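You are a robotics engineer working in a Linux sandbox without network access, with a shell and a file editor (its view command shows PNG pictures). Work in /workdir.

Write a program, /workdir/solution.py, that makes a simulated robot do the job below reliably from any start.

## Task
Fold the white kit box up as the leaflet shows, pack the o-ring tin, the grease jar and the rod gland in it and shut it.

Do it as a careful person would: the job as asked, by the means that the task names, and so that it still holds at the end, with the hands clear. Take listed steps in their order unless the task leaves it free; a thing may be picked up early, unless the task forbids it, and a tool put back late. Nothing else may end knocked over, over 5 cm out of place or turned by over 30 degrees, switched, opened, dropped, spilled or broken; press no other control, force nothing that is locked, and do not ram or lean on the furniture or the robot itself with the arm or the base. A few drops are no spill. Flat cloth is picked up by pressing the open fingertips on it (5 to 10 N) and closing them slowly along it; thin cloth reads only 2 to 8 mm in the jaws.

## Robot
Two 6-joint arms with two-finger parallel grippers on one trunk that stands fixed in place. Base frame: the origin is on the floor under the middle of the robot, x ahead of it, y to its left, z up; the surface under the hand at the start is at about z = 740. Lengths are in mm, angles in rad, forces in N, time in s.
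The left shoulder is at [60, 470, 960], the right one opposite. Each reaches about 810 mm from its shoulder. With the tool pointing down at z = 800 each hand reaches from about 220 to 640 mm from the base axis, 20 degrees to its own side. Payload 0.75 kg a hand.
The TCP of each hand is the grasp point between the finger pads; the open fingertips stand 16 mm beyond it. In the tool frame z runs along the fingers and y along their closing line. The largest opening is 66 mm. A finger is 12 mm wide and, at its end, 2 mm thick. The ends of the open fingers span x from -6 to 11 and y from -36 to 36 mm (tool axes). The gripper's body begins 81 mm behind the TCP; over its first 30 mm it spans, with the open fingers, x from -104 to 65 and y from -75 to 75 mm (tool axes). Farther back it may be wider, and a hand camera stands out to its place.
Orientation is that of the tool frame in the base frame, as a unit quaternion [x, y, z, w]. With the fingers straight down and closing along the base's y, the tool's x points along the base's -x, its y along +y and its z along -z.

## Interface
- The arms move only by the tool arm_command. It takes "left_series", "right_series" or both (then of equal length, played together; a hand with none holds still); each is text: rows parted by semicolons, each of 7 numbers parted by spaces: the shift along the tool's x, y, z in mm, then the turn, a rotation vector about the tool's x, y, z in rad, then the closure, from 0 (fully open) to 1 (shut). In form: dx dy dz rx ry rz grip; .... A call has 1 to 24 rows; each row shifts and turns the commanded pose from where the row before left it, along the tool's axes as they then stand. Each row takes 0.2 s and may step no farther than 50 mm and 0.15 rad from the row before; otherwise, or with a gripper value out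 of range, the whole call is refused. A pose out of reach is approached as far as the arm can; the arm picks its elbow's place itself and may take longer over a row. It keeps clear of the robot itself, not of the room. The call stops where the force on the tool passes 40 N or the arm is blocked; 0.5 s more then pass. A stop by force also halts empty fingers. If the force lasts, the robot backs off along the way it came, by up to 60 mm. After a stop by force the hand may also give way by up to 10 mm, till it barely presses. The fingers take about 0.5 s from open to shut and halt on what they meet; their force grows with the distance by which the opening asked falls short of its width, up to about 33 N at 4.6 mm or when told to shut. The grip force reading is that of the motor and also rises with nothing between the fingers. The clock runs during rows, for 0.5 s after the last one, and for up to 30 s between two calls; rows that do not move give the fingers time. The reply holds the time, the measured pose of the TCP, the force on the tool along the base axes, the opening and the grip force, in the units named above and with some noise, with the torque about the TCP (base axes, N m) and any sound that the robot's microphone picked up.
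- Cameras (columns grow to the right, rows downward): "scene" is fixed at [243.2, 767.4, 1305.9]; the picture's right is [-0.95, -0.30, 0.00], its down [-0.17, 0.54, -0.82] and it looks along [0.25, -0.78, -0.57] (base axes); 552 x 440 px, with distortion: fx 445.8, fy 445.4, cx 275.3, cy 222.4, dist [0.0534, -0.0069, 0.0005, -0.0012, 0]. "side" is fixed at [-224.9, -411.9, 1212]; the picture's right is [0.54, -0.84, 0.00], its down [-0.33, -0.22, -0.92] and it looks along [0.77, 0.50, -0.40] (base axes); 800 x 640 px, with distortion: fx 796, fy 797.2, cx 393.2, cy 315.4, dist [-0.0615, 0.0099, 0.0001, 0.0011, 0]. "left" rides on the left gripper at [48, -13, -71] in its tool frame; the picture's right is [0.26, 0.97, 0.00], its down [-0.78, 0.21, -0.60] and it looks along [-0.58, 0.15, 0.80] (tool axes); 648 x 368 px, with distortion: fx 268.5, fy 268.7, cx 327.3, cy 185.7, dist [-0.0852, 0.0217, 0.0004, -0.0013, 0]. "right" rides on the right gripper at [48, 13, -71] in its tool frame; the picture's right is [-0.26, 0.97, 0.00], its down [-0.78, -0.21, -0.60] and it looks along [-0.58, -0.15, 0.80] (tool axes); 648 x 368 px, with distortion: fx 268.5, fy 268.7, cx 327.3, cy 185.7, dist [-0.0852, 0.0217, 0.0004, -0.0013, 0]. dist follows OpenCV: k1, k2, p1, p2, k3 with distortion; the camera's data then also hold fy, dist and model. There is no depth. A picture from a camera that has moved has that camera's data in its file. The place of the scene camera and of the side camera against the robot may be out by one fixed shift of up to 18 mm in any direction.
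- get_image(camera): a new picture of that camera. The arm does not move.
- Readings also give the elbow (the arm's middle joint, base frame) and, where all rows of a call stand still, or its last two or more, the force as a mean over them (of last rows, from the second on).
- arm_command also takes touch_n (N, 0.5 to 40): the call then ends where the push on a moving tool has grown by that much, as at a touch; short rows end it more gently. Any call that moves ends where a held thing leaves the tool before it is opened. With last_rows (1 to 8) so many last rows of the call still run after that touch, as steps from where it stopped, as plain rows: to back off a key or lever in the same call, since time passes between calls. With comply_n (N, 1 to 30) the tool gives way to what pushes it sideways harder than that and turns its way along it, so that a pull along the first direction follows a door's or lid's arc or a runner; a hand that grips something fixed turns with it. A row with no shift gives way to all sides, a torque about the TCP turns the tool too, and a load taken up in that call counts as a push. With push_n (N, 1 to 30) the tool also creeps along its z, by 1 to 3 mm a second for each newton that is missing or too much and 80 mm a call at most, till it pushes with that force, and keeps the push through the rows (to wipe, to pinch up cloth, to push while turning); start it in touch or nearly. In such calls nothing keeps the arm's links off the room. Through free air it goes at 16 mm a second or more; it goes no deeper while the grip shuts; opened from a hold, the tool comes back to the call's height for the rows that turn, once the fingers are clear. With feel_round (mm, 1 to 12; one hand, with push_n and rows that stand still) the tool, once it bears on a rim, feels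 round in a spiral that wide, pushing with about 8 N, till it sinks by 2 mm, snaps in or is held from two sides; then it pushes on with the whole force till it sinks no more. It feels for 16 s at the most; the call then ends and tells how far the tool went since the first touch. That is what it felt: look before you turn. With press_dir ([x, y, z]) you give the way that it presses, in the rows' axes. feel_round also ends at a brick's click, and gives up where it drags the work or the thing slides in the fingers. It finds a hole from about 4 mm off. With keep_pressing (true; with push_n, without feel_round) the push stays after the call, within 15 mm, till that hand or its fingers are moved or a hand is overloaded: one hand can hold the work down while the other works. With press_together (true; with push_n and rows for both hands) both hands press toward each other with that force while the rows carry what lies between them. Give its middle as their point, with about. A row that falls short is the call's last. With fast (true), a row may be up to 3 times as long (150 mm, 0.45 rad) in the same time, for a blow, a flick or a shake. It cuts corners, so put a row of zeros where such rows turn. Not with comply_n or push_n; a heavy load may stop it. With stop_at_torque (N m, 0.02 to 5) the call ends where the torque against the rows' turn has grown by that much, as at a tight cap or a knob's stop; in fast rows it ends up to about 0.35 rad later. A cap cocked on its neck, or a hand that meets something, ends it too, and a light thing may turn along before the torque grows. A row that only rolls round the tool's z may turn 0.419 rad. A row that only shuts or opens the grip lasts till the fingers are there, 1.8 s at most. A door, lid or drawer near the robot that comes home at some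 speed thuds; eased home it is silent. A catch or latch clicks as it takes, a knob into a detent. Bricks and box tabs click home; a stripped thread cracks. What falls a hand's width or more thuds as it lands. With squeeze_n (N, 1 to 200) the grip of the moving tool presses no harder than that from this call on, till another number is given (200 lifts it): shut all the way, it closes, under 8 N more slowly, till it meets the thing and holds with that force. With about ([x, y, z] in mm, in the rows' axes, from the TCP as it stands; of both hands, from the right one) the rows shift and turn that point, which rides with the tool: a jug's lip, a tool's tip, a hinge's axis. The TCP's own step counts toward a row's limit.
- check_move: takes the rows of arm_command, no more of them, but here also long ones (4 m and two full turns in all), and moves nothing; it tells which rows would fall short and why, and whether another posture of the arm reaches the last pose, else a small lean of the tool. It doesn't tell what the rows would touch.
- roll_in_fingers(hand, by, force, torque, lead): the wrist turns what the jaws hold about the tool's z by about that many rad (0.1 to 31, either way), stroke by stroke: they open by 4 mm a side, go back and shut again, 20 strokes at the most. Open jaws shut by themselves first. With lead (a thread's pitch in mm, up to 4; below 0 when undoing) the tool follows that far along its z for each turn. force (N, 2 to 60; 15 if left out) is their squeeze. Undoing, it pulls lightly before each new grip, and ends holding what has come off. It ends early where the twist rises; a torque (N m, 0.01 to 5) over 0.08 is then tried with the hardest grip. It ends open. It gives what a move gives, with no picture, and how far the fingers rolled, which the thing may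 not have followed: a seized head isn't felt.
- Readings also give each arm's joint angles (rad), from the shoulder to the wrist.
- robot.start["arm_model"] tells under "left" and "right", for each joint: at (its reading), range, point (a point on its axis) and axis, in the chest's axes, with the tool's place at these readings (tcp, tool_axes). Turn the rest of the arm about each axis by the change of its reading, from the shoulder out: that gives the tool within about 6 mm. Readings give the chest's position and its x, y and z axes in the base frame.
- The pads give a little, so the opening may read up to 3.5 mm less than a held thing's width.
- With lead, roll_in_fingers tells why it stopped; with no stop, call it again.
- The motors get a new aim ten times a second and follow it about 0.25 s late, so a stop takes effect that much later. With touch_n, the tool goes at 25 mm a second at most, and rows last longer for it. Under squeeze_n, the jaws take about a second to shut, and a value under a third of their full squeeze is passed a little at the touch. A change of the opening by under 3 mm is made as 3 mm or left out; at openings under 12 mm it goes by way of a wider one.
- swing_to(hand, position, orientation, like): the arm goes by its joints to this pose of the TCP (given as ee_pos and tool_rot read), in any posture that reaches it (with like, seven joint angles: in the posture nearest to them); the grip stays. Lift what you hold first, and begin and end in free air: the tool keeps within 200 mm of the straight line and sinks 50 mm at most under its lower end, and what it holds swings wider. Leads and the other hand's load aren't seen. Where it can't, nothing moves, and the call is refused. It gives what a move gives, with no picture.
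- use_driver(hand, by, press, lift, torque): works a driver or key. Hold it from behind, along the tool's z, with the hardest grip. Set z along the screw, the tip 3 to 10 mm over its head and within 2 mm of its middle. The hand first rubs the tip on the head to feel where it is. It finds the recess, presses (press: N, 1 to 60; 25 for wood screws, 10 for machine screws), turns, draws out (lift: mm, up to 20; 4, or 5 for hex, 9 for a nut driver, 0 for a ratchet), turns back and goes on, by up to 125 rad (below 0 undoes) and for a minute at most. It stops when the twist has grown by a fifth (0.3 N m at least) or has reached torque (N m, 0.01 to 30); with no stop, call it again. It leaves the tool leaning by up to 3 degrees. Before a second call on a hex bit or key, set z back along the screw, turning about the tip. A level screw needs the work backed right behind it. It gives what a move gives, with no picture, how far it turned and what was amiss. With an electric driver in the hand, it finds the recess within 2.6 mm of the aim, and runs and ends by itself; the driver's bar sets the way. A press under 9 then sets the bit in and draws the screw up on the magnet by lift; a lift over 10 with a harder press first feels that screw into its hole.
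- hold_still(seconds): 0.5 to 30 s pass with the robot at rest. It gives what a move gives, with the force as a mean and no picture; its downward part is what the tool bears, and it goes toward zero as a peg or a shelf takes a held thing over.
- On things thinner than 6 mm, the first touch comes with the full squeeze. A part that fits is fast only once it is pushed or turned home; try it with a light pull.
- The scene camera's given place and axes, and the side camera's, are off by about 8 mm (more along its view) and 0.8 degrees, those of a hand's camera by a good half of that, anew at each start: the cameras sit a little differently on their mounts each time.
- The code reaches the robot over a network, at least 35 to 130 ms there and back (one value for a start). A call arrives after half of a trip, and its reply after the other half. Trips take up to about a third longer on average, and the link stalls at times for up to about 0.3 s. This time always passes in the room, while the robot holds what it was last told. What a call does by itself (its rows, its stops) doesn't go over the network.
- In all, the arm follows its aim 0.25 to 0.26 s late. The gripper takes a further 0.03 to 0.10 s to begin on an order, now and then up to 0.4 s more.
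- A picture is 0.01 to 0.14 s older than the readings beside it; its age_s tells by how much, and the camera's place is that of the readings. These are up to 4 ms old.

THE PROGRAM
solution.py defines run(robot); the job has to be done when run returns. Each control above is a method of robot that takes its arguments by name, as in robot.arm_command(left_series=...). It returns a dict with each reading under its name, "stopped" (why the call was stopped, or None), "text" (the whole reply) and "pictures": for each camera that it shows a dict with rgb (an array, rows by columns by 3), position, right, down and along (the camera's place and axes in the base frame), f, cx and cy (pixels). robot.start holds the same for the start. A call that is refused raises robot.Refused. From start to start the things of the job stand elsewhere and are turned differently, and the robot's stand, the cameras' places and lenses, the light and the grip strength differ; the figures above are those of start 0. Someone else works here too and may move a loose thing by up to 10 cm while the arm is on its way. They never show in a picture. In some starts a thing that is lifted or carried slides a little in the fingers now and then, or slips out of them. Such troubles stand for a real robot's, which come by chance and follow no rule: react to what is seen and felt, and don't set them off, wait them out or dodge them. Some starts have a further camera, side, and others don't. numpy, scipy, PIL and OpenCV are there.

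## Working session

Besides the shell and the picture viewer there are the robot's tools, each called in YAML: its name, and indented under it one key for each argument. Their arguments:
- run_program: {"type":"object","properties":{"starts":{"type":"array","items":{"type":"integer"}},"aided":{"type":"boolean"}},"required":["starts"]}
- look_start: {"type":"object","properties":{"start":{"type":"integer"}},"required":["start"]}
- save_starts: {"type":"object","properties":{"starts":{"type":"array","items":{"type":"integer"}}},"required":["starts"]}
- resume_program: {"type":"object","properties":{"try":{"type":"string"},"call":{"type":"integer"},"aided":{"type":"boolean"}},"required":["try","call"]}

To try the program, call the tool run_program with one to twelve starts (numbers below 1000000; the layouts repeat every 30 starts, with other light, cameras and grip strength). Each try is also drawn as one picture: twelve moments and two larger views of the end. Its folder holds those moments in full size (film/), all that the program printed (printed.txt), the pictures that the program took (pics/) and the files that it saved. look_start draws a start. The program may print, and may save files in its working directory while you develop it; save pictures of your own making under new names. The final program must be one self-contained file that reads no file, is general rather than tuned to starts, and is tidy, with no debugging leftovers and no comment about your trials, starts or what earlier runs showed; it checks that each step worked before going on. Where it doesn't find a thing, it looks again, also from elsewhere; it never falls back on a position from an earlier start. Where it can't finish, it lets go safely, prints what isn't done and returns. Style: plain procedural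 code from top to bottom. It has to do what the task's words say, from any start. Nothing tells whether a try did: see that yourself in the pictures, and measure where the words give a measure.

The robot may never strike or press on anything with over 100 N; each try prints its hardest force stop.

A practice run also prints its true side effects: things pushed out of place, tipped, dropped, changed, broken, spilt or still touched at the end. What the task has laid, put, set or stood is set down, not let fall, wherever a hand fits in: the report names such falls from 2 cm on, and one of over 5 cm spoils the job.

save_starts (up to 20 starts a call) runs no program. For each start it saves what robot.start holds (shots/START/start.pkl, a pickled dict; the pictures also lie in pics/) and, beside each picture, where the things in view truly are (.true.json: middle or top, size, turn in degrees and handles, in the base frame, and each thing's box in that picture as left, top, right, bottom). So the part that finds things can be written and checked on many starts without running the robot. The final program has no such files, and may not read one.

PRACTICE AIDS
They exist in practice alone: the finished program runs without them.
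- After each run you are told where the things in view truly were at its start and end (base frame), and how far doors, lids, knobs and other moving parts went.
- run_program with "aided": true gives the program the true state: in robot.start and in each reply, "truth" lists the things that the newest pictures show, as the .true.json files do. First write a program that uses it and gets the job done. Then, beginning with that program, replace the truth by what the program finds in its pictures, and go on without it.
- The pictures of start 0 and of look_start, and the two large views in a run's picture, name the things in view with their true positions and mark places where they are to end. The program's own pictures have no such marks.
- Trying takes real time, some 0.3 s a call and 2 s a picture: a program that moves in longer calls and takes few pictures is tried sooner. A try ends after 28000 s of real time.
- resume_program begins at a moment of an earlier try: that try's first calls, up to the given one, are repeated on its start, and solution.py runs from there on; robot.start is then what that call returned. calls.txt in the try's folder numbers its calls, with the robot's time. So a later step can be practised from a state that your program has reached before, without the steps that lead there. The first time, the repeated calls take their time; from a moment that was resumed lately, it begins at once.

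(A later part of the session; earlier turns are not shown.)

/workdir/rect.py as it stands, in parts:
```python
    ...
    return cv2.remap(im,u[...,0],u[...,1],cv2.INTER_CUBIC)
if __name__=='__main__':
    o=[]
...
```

View /workdir/v/a.png

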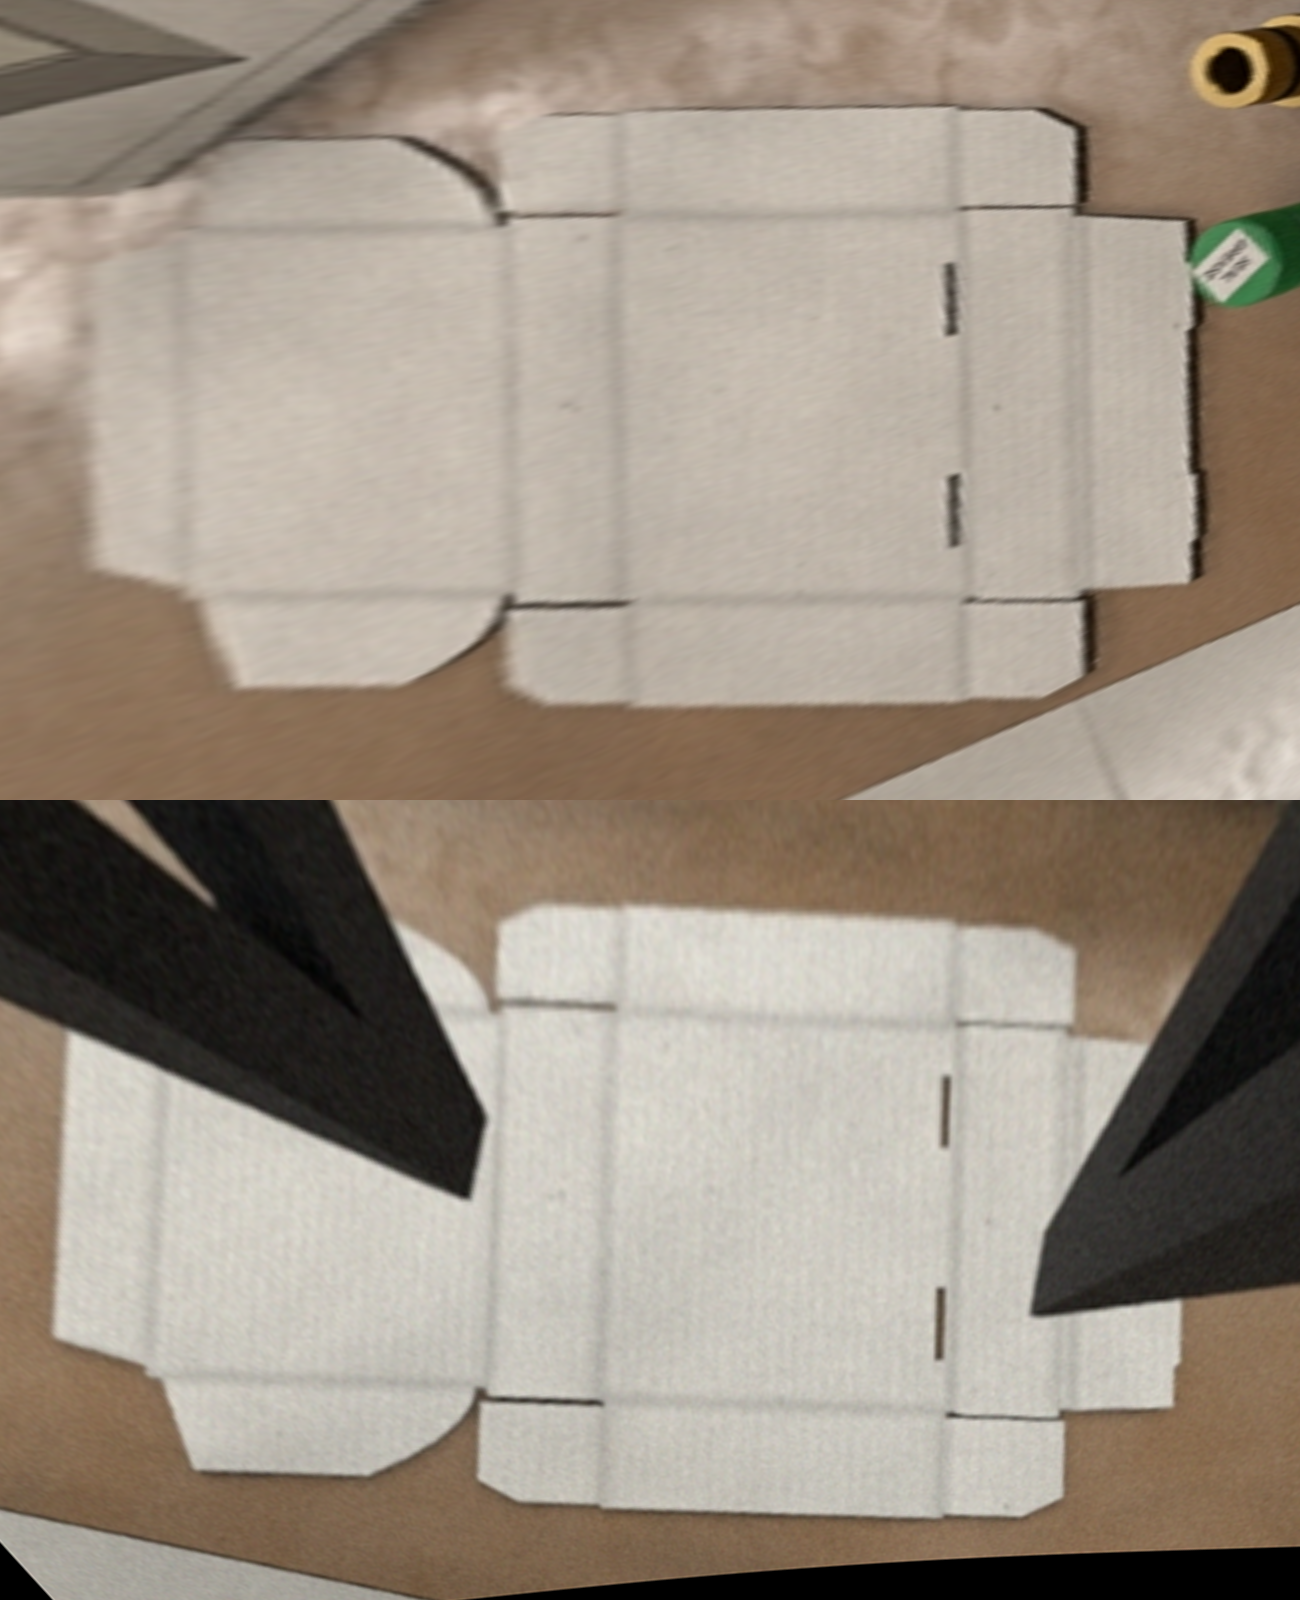

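View /workdir/v/b.png

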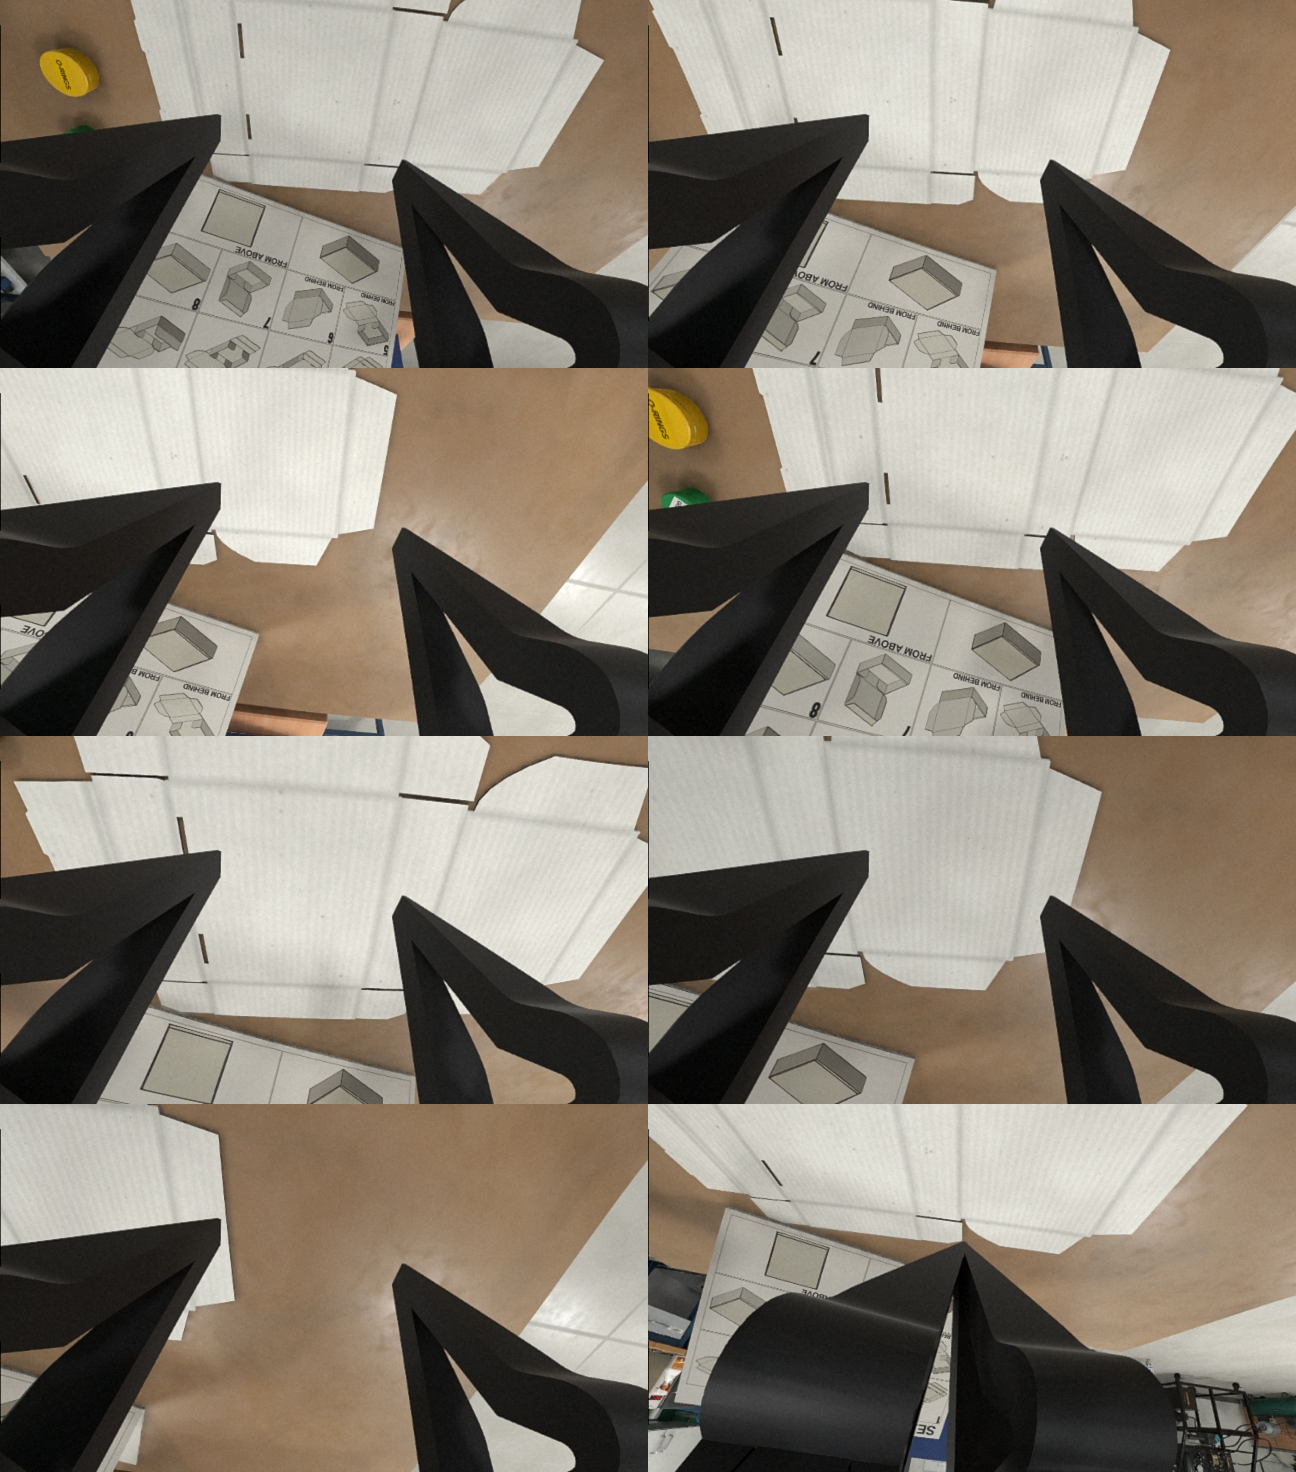

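```bash
mkdir -p /workdir/dev; cd /workdir; cat > dev/lib.py <<'E'
import numpy as np, time, os, pickle, cv2
from scipy.spatial.transform import Rotation as Rot
np.set_printoptions(precision=1,suppress=True,linewidth=200)
DOWN=np.array([[-1.,0,0],[0,1,0],[0,0,-1]])
def Rz(a): return Rot.from_rotvec([0,0,np.radians(a)]).as_matrix()
def Rx(a): return Rot.from_rotvec([np.radians(a),0,0]).as_matrix()
def Ry(a): return Rot.from_rotvec([0,np.radians(a),0]).as_matrix()
def unit(v): v=np.asarray(v,float); return v/np.linalg.norm(v)
def ori(az,tilt=0,roll=0): return Rz(az)@Ry(-tilt)@Rz(roll)@DOWN
def frame(z,y):
    z=unit(z); y=unit(np.asarray(y,float)-z*np.dot(y,z)); return np.column_stack([np.cross(y,z),y,z])
SH={'left':np.array([60,470,960.]),'right':np.array([60,-470,960.])}
L1,L2,L3,EO=305.9,300.0,199.8,0.1958
def ik(h,p,R):
    w=np.asarray(p)-L3*R[:,2]-SH[h]; phi=np.arctan2(w[1],w[0]); r=np.hypot(w[0],w[1]); d=np.hypot(r,w[2])
    if d>L1+L2-0.5: return None,d
    a=np.arctan2(r,w[2])-np.arccos((L1*L1+d*d-L2*L2)/(2*L1*d)); b=np.pi-np.arccos((L1*L1+L2*L2-d*d)/(2*L1*L2))
    F=Rz(np.degrees(phi))@Ry(np.degrees(a+b))
    M=F.T@R@np.diag([1,1,1.])
    q4,q5,q6=Rot.from_matrix(M).as_euler('ZYZ')
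    s=1 if h=='right' else -1
    return np.array([s*phi,a-EO,b+EO,s*q4,q5,s*q6]),d
class S: pass
def init(robot):
    S.robot=robot; S.r=robot.start; S.cmd={}; S.grip={}; S.log=[]; S.truth={}
    for h in('left','right'):
        S.cmd[h]=pose(h); S.grip[h]=0.0
    note(robot.start)
def note(r):
    for t in r.get('truth') or []:
        if isinstance(t,dict): S.truth[t['name'].replace('white kit box ','')]=t
def pose(h,r=None):
    r=r or S.r
    return np.array(r[h+'_ee_pos'],float),Rot.from_quat(r[h+'_tool_rot']).as_matrix()
def txt(rs): return '; '.join(' '.join('%.5f'%v for v in r) for r in rs)
def interp(a,b,step,rstep=0.13,n=None):
    rv=Rot.from_matrix(a[1].T@b[1]).as_rotvec()
    n=n or int(max(1,np.ceil(np.linalg.norm(b[0]-a[0])/step),np.ceil(np.linalg.norm(rv)/rstep)))
    return [(a[0]+(b[0]-a[0])*i/n,a[1]@Rot.from_rotvec(rv*i/n).as_matrix(),b[2]) for i in range(1,n+1)]
def play(paths,tag='',**kw):
    """paths: hand -> list of (p,R,g), one a row"""
    n=max(len(v) for v in paths.values())
    paths={h:v+[v[-1]]*(n-len(v)) for h,v in paths.items()}
    for h,v in paths.items():
        for p,R,g in v:
            q,d=ik(h,p,R)
            if d>603: print('!! far',h,p,d); break
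    ok=True
    for i in range(0,n,24):
        a={}
        for h,v in paths.items():
            rs=[]; p0,R0=S.cmd[h]
            for p,R,g in v[i:i+24]:
                rs.append(list(R0.T@(p-p0))+list(Rot.from_matrix(R0.T@R).as_rotvec())+[g]); p0,R0=p,R
            a[h+'_series']=txt(rs); S.cmd[h]=(p0,R0); S.grip[h]=g
        S.r=S.robot.arm_command(**a,**kw)
        extra=[l for l in S.r['text'].split('\n') if not l.startswith(('left_','right_','time_s','chest','left joints','right joints','truth'))]
        if extra: print('   >>',extra)
        if S.r['stopped']:
            print('STOP',S.r['stopped']); ok=False
            for h in paths: show(h,'stopped'); S.cmd[h]=pose(h)
            break
    for h in paths: show(h,tag)
    return ok
def show(h,tag=''):
    pm,Rm=pose(h); p,R=S.cmd[h]
    print(tag,h[0],'t=%.1f'%S.r['time_s'],'at',pm,'err',pm-p,'rot',np.degrees(Rot.from_matrix(Rm@R.T).as_rotvec()),'F',S.r[h+'_wrist_force'],'op',S.r[h+'_opening'],S.r[h+'_grip_force'])
def way(h,pts,step=35):
    cur=(*S.cmd[h],S.grip[h]); out=[]
    for w in pts:
        w=list(w)+[None]*3
        b=(np.array(w[0],float) if w[0] is not None else cur[0],w[1] if w[1] is not None else cur[1],w[2] if w[2] is not None else cur[2])
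        out+=interp(cur,b,w[3] or step); cur=b
    return out
def move(h,p=None,R=None,g=None,step=35,extra=0,tag='',**kw):
    v=way(h,[(p,R,g)],step); return play({h:v+[v[-1]]*extra},tag,**kw)
def snap(cam,tag=''):
    r=S.robot.get_image(camera=cam); note(r)
    c=r['pictures'][cam]
    S.log.append(dict(tag=tag,cam=cam,pic=c,truth=r.get('truth'),cmd=dict(S.cmd),read={k:v for k,v in S.r.items() if k not in('pictures','truth')}))
    return c
def angles(tag=''):
    b=S.truth['white kit box']
    print('   [%s]'%tag,b['centre'],b['yaw'],b['tilt'],{n:t['now'] for n,t in S.truth.items() if abs(t.get('now',0))>0.5})
def look(tag='',cams=('scene','side')):
    for c in cams: snap(c,tag)
    angles(tag)
def dump(): pickle.dump(S.log,open('log.pkl','wb'))
def boxframe():
    b=S.truth['white kit box']; return np.array(b['centre'][:2]+[740.]),Rz(b['yaw'])
E
python3 - <<'E'
import sys,pickle;sys.path.insert(0,'/workdir/dev')
from lib import *
np.set_printoptions(precision=3)
d=pickle.load(open('/workdir/shots/0/start.pkl','rb'))
for h in('left','right'):
    print(ik(h,*pose(h,d)),d[h+'_joint angles'])
E
cat > dev/e1.py <<'E'
def run(robot):
    init(robot)
    try:
        print(type(robot.start['truth']), str(robot.start['truth'])[:300])
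        snap('left');snap('right')
        for h,s in(('left',1),('right',-1)):
            o='right' if h=='left' else 'left'
            move(o,[330,-s*330,1000],DOWN)
            for p,az,tilt,roll in [([330,0,960],0,0,0),([330,0,880],0,0,0),([330,100,880],0,0,0),([300,100,960],-45,-15,45),([380,200,900],-45,-10,45),([400,330,880],0,0,0),([400,200,900],-90,0,0),([400,300,950],-90,-20,0),([420,60,900],-90,0,0),([450,100,900],-135,0,0),([450,0,880],-45,35,-120),([450,0,880],-45,35,120),([480,60,880],-45,30,90),([400,0,880],-45,30,0),([400,100,880],-45,0,90),([400,100,880],-45,0,135),([330,150,950],0,0,0)]:
                p=np.array(p)*[1,s,1]
                R=ori(s*az,tilt,s*roll)
                if roll==120:
                    move(h,p,ori(s*az,tilt,0))
                q,d=ik(h,p,R)
                if q is None: print('skip',p); continue
                move(h,p,R,extra=2); print('   q',q*57.3,np.array(S.r[h+'_joint angles'])*57.3); snap(h)
    finally: dump()
E
cat dev/lib.py dev/e1.py > solution.py
```

```text
(array([ 0.94 ,  0.468,  0.974, -0.001,  1.712,  0.94 ]), np.float64(560.6410048047386)) [0.941, 0.469, 0.0, 0.972, -0.002, 1.714, 0.939]
(array([ 0.485,  0.014,  1.827, -0.002,  1.311,  0.484]), np.float64(415.3423509346712)) [0.483, 0.014, 0.0, 1.827, 0.0, 1.312, 0.482]
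```

run_program:
  starts: [11]
  aided: true

```text
start 11: the program ran to its end; ended at 102 s after 74 calls; force stops 0; side effects: none; picture: runs/004_start11/film.png
truly, at the start (base frame, mm): white kit box middle [411.0, 10.0, 741.0], turned 0.0 degrees; o-ring tin middle [415.0, -220.0, 751.0], turned -117.0 degrees; white kit box inside top [411.0, 11.0, 743.0], turned 0.0 degrees; grease jar middle [394.0, -332.0, 752.0], turned 31.0 degrees; rod gland middle [535.0, -248.0, 751.0], turned -79.0 degrees; white kit box left side middle [288.0, 9.0, 741.0], turned to 0.0 degrees (shut 90.0, open 0.0); white kit box left back ear middle [287.0, 121.0, 741.0], turned to 0.0 degrees (shut 90.0, open 0.0); white kit box left front ear middle [289.0, -104.0, 741.0], turned to -0.0 degrees (shut 90.0, open 0.0); white kit box back wall middle [410.0, 123.0, 741.0], turned to -0.0 degrees (shut 90.0, open 0.0); white kit box front wall middle [412.0, -104.0, 741.0], turned to -0.0 degrees (shut 90.0, open 0.0); white kit box wall top middle [412.0, -134.0, 741.0], turned to -0.0 degrees (shut 90.0, open 0.0); white kit box inner wall middle [413.0, -163.0, 741.0], turned to -0.0 degrees (shut 90.0, open 0.0); white kit box left lid wing middle [297.0, 233.0, 741.0], turned to 0.0 degrees (shut 90.0, open 0.0); white kit box right side middle [534.0, 11.0, 741.0], turned to 0.0 degrees (shut 90.0, open 0.0); white kit box lid middle [409.0, 231.0, 741.0], turned to 0.0 degrees (shut 90.0, open 0.0); white kit box right back ear middle [533.0, 123.0, 741.0], turned to 0.0 degrees (shut 90.0, open 0.0)
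truly, at the end (base frame, mm): white kit box middle [411.0, 10.0, 741.0], turned 0.0 degrees; o-ring tin middle [415.0, -220.0, 751.0], turned -117.0 degrees; white kit box inside top [411.0, 11.0, 743.0], turned 0.0 degrees; grease jar middle [394.0, -332.0, 752.0], turned 31.0 degrees; rod gland middle [535.0, -248.0, 751.0], turned -79.0 degrees; white kit box left front ear middle [289.0, -104.0, 741.0], turned to -0.0 degrees (shut 90.0, open 0.0); white kit box wall top middle [412.0, -134.0, 741.0], turned to -0.0 degrees (shut 90.0, open 0.0); white kit box inner wall middle [413.0, -163.0, 741.0], turned to -0.0 degrees (shut 90.0, open 0.0); white kit box front wall middle [412.0, -104.0, 741.0], turned to -0.0 degrees (shut 90.0, open 0.0); white kit box left side middle [288.0, 9.0, 741.0], turned to 0.0 degrees (shut 90.0, open 0.0); white kit box lid flap middle [409.0, 334.0, 741.0], turned to 0.0 degrees (shut 90.0, open 0.0); white kit box left lid wing middle [297.0, 233.0, 741.0], turned to 0.0 degrees (shut 90.0, open 0.0); white kit box right front ear middle [535.0, -102.0, 741.0], turned to -0.0 degrees (shut 90.0, open 0.0); white kit box lid middle [409.0, 231.0, 741.0], turned to 0.0 degrees (shut 90.0, open 0.0); white kit box right side middle [534.0, 11.0, 741.0], turned to 0.0 degrees (shut 90.0, open 0.0); white kit box left back ear middle [287.0, 121.0, 741.0], turned to 0.0 degrees (shut 90.0, open 0.0)
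truly, parts that move: white kit box left side turns from 90 (shut) to 0 (open) degrees: 0 at the start, 0 to 0 on the way, 0 at the end; white kit box left back ear turns from 90 (shut) to 0 (open) degrees: 0 at the start, 0 to 0 on the way, 0 at the end; white kit box left front ear turns from 90 (shut) to 0 (open) degrees: -0 at the start, -0 to -0 on the way, -0 at the end; white kit box back wall turns from 90 (shut) to 0 (open) degrees: -0 at the start, -0 to -0 on the way, -0 at the end; white kit box front wall turns from 90 (shut) to 0 (open) degrees: -0 at the start, -0 to -0 on the way, -0 at the end; white kit box wall top turns from 90 (shut) to 0 (open) degrees: -0 at the start, -0 to -0 on the way, -0 at the end; white kit box inner wall turns from 90 (shut) to 0 (open) degrees: -0 at the start, -0 to -0 on the way, -0 at the end; white kit box left lid wing turns from 90 (shut) to 0 (open) degrees: 0 at the start, 0 to 0 on the way, 0 at the end
.8 77.7 40.8] [40.8 25.8  0.  87.9 -0.7 78.  40.9]
 r t=64.2 at [ 400.3 -329.5  872.8] err [ 0.3  0.5 -7.2] rot [-0.6  1.1 -0. ] F [15.7, 6.6, -2.0] op 66.0 0.2
   q [ 22.4  11.1 111.9   0.   57.   22.4] [ 22.5  12.6   0.  111.2  -0.2  57.5  22.5]
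 r t=67.9 at [ 400.2 -202.5  900.4] err [ 0.2 -2.5  0.4] rot [-0.2  0.  -0.4] F [-9.9, -8.2, -0.1] op 66.0 0.1
   q [ 38.5  20.3  93.6   0.   66.2 -51.6] [ 38.2  20.    0.   93.9  -0.1  66.2 -51.4]
 r t=69.8 at [ 400.8 -296.9  941.2] err [ 0.8  3.1 -8.8] rot [-0.5  0.8  0. ] F [14.9, 10.8, -1.7] op 66.0 0.1
   q [ 35.   14.3  94.8 -16.4  83.  -51.2] [ 35.3  15.9   0.   94.4 -16.3  82.9 -51. ]
 r t=72.6 at [420.6 -61.8 899.3] err [ 0.6 -1.8 -0.7] rot [-0.6 -0.1 -0.1] F [-18.2, -21.8, -4.2] op 66.0 0.1
   q [ 48.7  43.   54.5   0.   82.5 -41.3] [ 48.7  43.1   0.   54.5  -0.5  82.8 -41.1]
 r t=75.1 at [ 449.4 -100.   881.5] err [ -0.6   0.  -18.5] rot [-1.7  1.1 -0. ] F [19.9, 18.4, -0.1] op 66.0 0.1
   q [ 43.5  40.9  58.3   0.   80.8 -91.5] [ 43.7  43.3   0.   57.5  -0.5  81.1 -91.2]
 r t=77.6 at [451.5  -2.8 860.8] err [  1.5  -2.8 -19.2] rot [-1.7  1.3 -0.1] F [13.0, 16.8, -2.4] op 66.0 0.0
   q [  51.5   35.8   78.7   -7.3   30.8 -108.3] [  51.3   38.1    0.    77.8   -7.2   31.6 -108.6]
 r t=81.7 at [450.4  -2.8 860.2] err [  0.4  -2.8 -19.8] rot [-1.8  0.9  0.1] F [6.8, 7.9, -4.2] op 66.0 0.1
 r t=86.1 at [449.4  -3.1 860.7] err [ -0.6  -3.1 -19.3] rot [-1.7  1.1 -0.1] F [7.9, 8.7, -3.1] op 66.0 0.0
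   q [ 51.5  35.8  78.7  -7.3  30.8 131.7] [ 51.4  37.8   0.   78.4  -7.5  31.3 131.6]
 r t=88.2 at [479.2 -60.  860. ] err [ -0.8   0.  -20. ] rot [-1.4  1.2 -0.3] F [15.6, 15.3, -5.8] op 66.0 0.1
   q [44.2 33.3 81.4  0.7 35.4 88.7] [44.3 35.6  0.  80.7  0.3 35.5 89.2]
 r t=91.9 at [401.3  -3.8 859.6] err [  1.3  -3.8 -20.4] rot [-1.5  1.2 -0.5] F [6.7, 10.0, -4.2] op 66.0 0.1
   q [56.  32.3 83.1 -9.5 35.4 17.3] [55.6 34.5  0.  82.8 -9.2 35.6 17.2]
 r t=95.6 at [ 399.8 -100.9  877.4] err [-0.2 -0.9 -2.6] rot [-0.6  0.1  0.1] F [-10.4, -10.6, -0.8] op 66.0 0.1
   q [47.4 34.2 74.2  0.  71.6 92.4] [47.5 34.6  0.  74.  -0.3 71.9 92.4]
 r t=98.1 at [ 399.8 -100.9  877.7] err [-0.2 -0.9 -2.3] rot [-0.6  0.2  0.2] F [-6.9, -8.2, 0.5] op 66.0 0.1
   q [ 47.4  34.2  74.2   0.   71.6 137.4] [ 47.5  34.6   0.   73.9  -0.3  72.  137.4]
 r t=101.8 at [ 333.3 -148.2  938.5] err [  3.3   1.8 -11.5] rot [-1.5  0.8 -0.3] F [11.2, 12.6, -2.8] op 66.0 0.0
   q [49.8 14.2 92.5  0.  73.3 49.8] [49.8 16.6  0.  91.4 -0.3 73.8 50.1]
```

```bash
cd /workdir/runs/004_start11; cat printed.txt | head -40; cat > /workdir/dev/mont.py <<'E'
import cv2,numpy as np,sys,glob
def mont(ims,cols,w=None,labels=None):
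    w=w or ims[0].shape[1]; out=[]
    for i,im in enumerate(ims):
        im=cv2.resize(im,(w,int(im.shape[0]*w/im.shape[1])),interpolation=cv2.INTER_AREA if w<im.shape[1] else cv2.INTER_CUBIC)
        if labels: cv2.putText(im,str(labels[i]),(4,16),0,0.55,(0,0,255),2)
        out.append(im)
    h=max(i.shape[0] for i in out); out=[np.pad(i,((0,h-i.shape[0]),(0,0),(0,0))) for i in out]
    while len(out)%cols: out.append(out[0]*0)
    return np.vstack([np.hstack(out[i:i+cols]) for i in range(0,len(out),cols)])
if __name__=='__main__':
    fs=sys.argv[3:]
    cv2.imwrite('/workdir/v/m.png',mont([cv2.imread(f) for f in fs],int(sys.argv[1]),int(sys.argv[2]),[f.split('/')[-1][:-4] for f in fs]))
E
python3 /workdir/dev/mont.py 4 400 $(ls pics/*left.png | tail -n +2)
```

```text
<class 'list'> [{'name': 'white kit box', 'centre': [411.0, 10.0, 741.0], 'size': [193.0, 173.0, 3.0], 'yaw': 0.0, 'tilt': 0, 'foot_top_z': [740.0, 743.0]}, {'name': 'o-ring tin', 'centre': [415.0, -220.0, 751.0], 'size': [53.0, 53.0, 23.0], 'yaw': -117.0, 'tilt': 0, 'foot_top_z': [740.0, 763.0]}, {'name': 'white 
 r t=1.4 at [ 329.7 -328.8 1007.2] err [-0.3  1.2  7.2] rot [ 0.3 -0.5  0.1] F [1.3, 0.8, 7.0] op 66.0 0.0
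 l t=3.0 at [329.6  -1.  967.8] err [-0.4 -1.   7.8] rot [-0.8 -0.3  0.3] F [-0.4, -0.8, 3.5] op 66.0 0.0
   q [60.1 41.2 46.3 -0.  92.5 60.1] [60.2 40.5  0.  46.1  0.1 92.6 60.4]
 l t=4.7 at [330.8  -1.5 889.7] err [ 0.8 -1.5  9.7] rot [-0.9 -0.5  0.3] F [2.3, -5.6, 5.4] op 66.0 0.0
   q [60.1 42.9 58.5 -0.  78.6 60.1] [60.1 42.   0.  58.3  0.1 78.7 60.3]
 l t=6.5 at [328.6 100.  872. ] err [-1.4  0.  -8. ] rot [0.8 0.8 0.1] F [10.2, -14.9, -2.4] op 66.0 0.0
   q [53.9 26.  88.5 -0.  65.6 53.9] [53.9 27.1  0.  88.2  0.3 65.8 53.8]
 l t=8.2 at [299.7 100.9 962.9] err [-0.3  0.9  2.9] rot [-0.6 -0.1  0.2] F [-11.7, 16.6, -4.9] op 66.0 0.0
   q [55.8 28.3 69.9  2.8 96.5 55.7] [55.6 27.7  0.  70.3  3.1 96.3 55.7]
 l t=10.2 at [377.9 197.5 892.6] err [-2.1 -2.5 -7.4] rot [0.3 1.4 0.3] F [13.5, -13.3, -1.1] op 66.0 0.0
   q [40.5 23.8 88.5 -0.8 77.7 40.8] [40.6 25.2  0.  87.9  0.  78.1 40.8]
 l t=12.2 at [397.7 327.8 873.8] err [-2.3 -2.2 -6.2] rot [-0.5  1.3 -0. ] F [13.2, -6.7, -1.8] op 66.0 0.0
   q [ 22.4  11.1 111.9  -0.   57.   22.4] [ 22.3  12.1   0.  111.9   1.1  57.1  21.8]
 l t=15.9 at [399.1 201.3 903.2] err [-0.9  1.3  3.2] rot [-0.6  0.1  0.5] F [-10.4, 9.3, -1.4] op 66.0 0.1
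   q [ 38.5  20.3  93.6  -0.   66.2 -51.6] [ 38.2  19.6   0.   93.9   0.5  66.2 -51.7]
 l t=17.8 at [401.  297.9 942.2] err [ 1.  -2.1 -7.8] rot [-0.5  1.   0. ] F [9.7, -6.7, -2.9] op 66.0 0.1
   q [ 35.   14.3  94.8 -16.4  83.  -51.2] [ 34.7  15.4   0.   94.6 -15.5  82.5 -51.7]
 l t=20.5 at [420.6  61.4 903.8] err [0.6 1.4 3.8] rot [-0.3 -0.2 -0.2] F [-17.2, 20.0, -4.6] op 66.0 0.1
   q [ 48.7  43.   54.5   0.   82.5 -41.3] [ 48.5  42.4   0.   54.8   0.1  82.5 -41.7]
 l t=23.0 at [448.5  99.5 886. ] err [ -1.5  -0.5 -14. ] rot [0.8 1.2 0. ] F [19.0, -19.6, 0.3] op 66.0 0.1
   q [ 43.5  40.9  58.3  -0.   80.8 -91.5] [ 43.5  42.5   0.   58.1   0.3  80.6 -91.6]
 l t=25.5 at [450.2   2.2 866.7] err [  0.2   2.2 -13.3] rot [0.9 1.1 0.4] F [13.2, -15.5, -2.9] op 66.0 0.1
   q [  51.5   35.8   78.7   -7.3   30.8 -108.3] [  51.4   37.2    0.    78.4   -7.2   31.2 -108. ]
 l t=29.8 at [449.3   1.7 867.3] err [ -0.7   1.7 -12.7] rot [0.9 1.  0. ] F [1.3, 0.9, -4.8] op 66.0 0.1
 l t=34.2 at [448.4   1.  868.4] err [ -1.6   1.  -11.6] rot [0.7 1.2 0. ] F [2.8, -2.5, -4.2] op 66.0 0.0
   q [ 51.5  35.8  78.7  -7.3  30.8 131.7] [ 51.4  37.    0.   78.4  -6.2  31.3 130.9]
 l t=36.3 at [478.7  58.8 866.2] err [ -1.3  -1.2 -13.8] rot [0.3 1.  0.3] F [12.7, -14.0, -4.6] op 66.0 0.0
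   q [44.2 33.3 81.4  0.7 35.4 88.7] [44.3 34.9  0.  81.1  1.2 35.1 88.9]
 l t=40.0 at [400.6   1.5 866.4] err [  0.6   1.5 -13.6] rot [0.6 1.4 0.5] F [5.2, -6.8, -6.4] op 66.0 0.0
   q [56.  32.3 83.1 -9.5 35.4 17.3] [55.7 33.8  0.  82.7 -8.4 35.5 16.9]
 l t=43.7 at [399.4  98.4 883.4] err [-0.6 -1.6  3.4] rot [-0.6  0.1 -0.2] F [-13.8, 14.7, -1.9] op 66.0 0.0
   q [47.4 34.2 74.2 -0.  71.6 92.4] [47.4 33.9  0.  74.1  0.5 71.7 92.1]
 l t=46.2 at [400.   98.6 883.2] err [ 0.  -1.4  3.2] rot [-0.6  0.1 -0.2] F [-3.1, 3.7, 1.4] op 66.0 0.1
   q [ 47.4  34.2  74.2  -0.   71.6 137.4] [ 47.3  33.9   0.   74.1   0.6  71.6 137. ]
 l t=50.1 at [332.1 148.3 943.1] err [ 2.1 -1.7 -6.9] rot [0.2 0.8 0.7] F [11.7, -11.8, -0.7] op 66.0 0.0
   q [49.8 14.2 92.5 -0.  73.3 49.8] [49.5 15.5  0.  92.   0.5 73.2 50. ]
 l t=52.0 at [332.2 326.1 996.5] err [ 2.2 -3.9 -3.5] rot [-0.5  0.5  0.2] F [11.3, -6.5, 2.5] op 66.0 0.1
 r t=55.1 at [331.1  -1.5 959.4] err [ 1.1 -1.5 -0.6] rot [-0.5 -0.1  0. ] F [-14.4, -26.6, -7.2] op 66.0 0.1
   q [60.1 41.2 46.3  0.  92.5 60.1] [60.  41.4  0.  46.1 -0.3 92.9 60. ]
```

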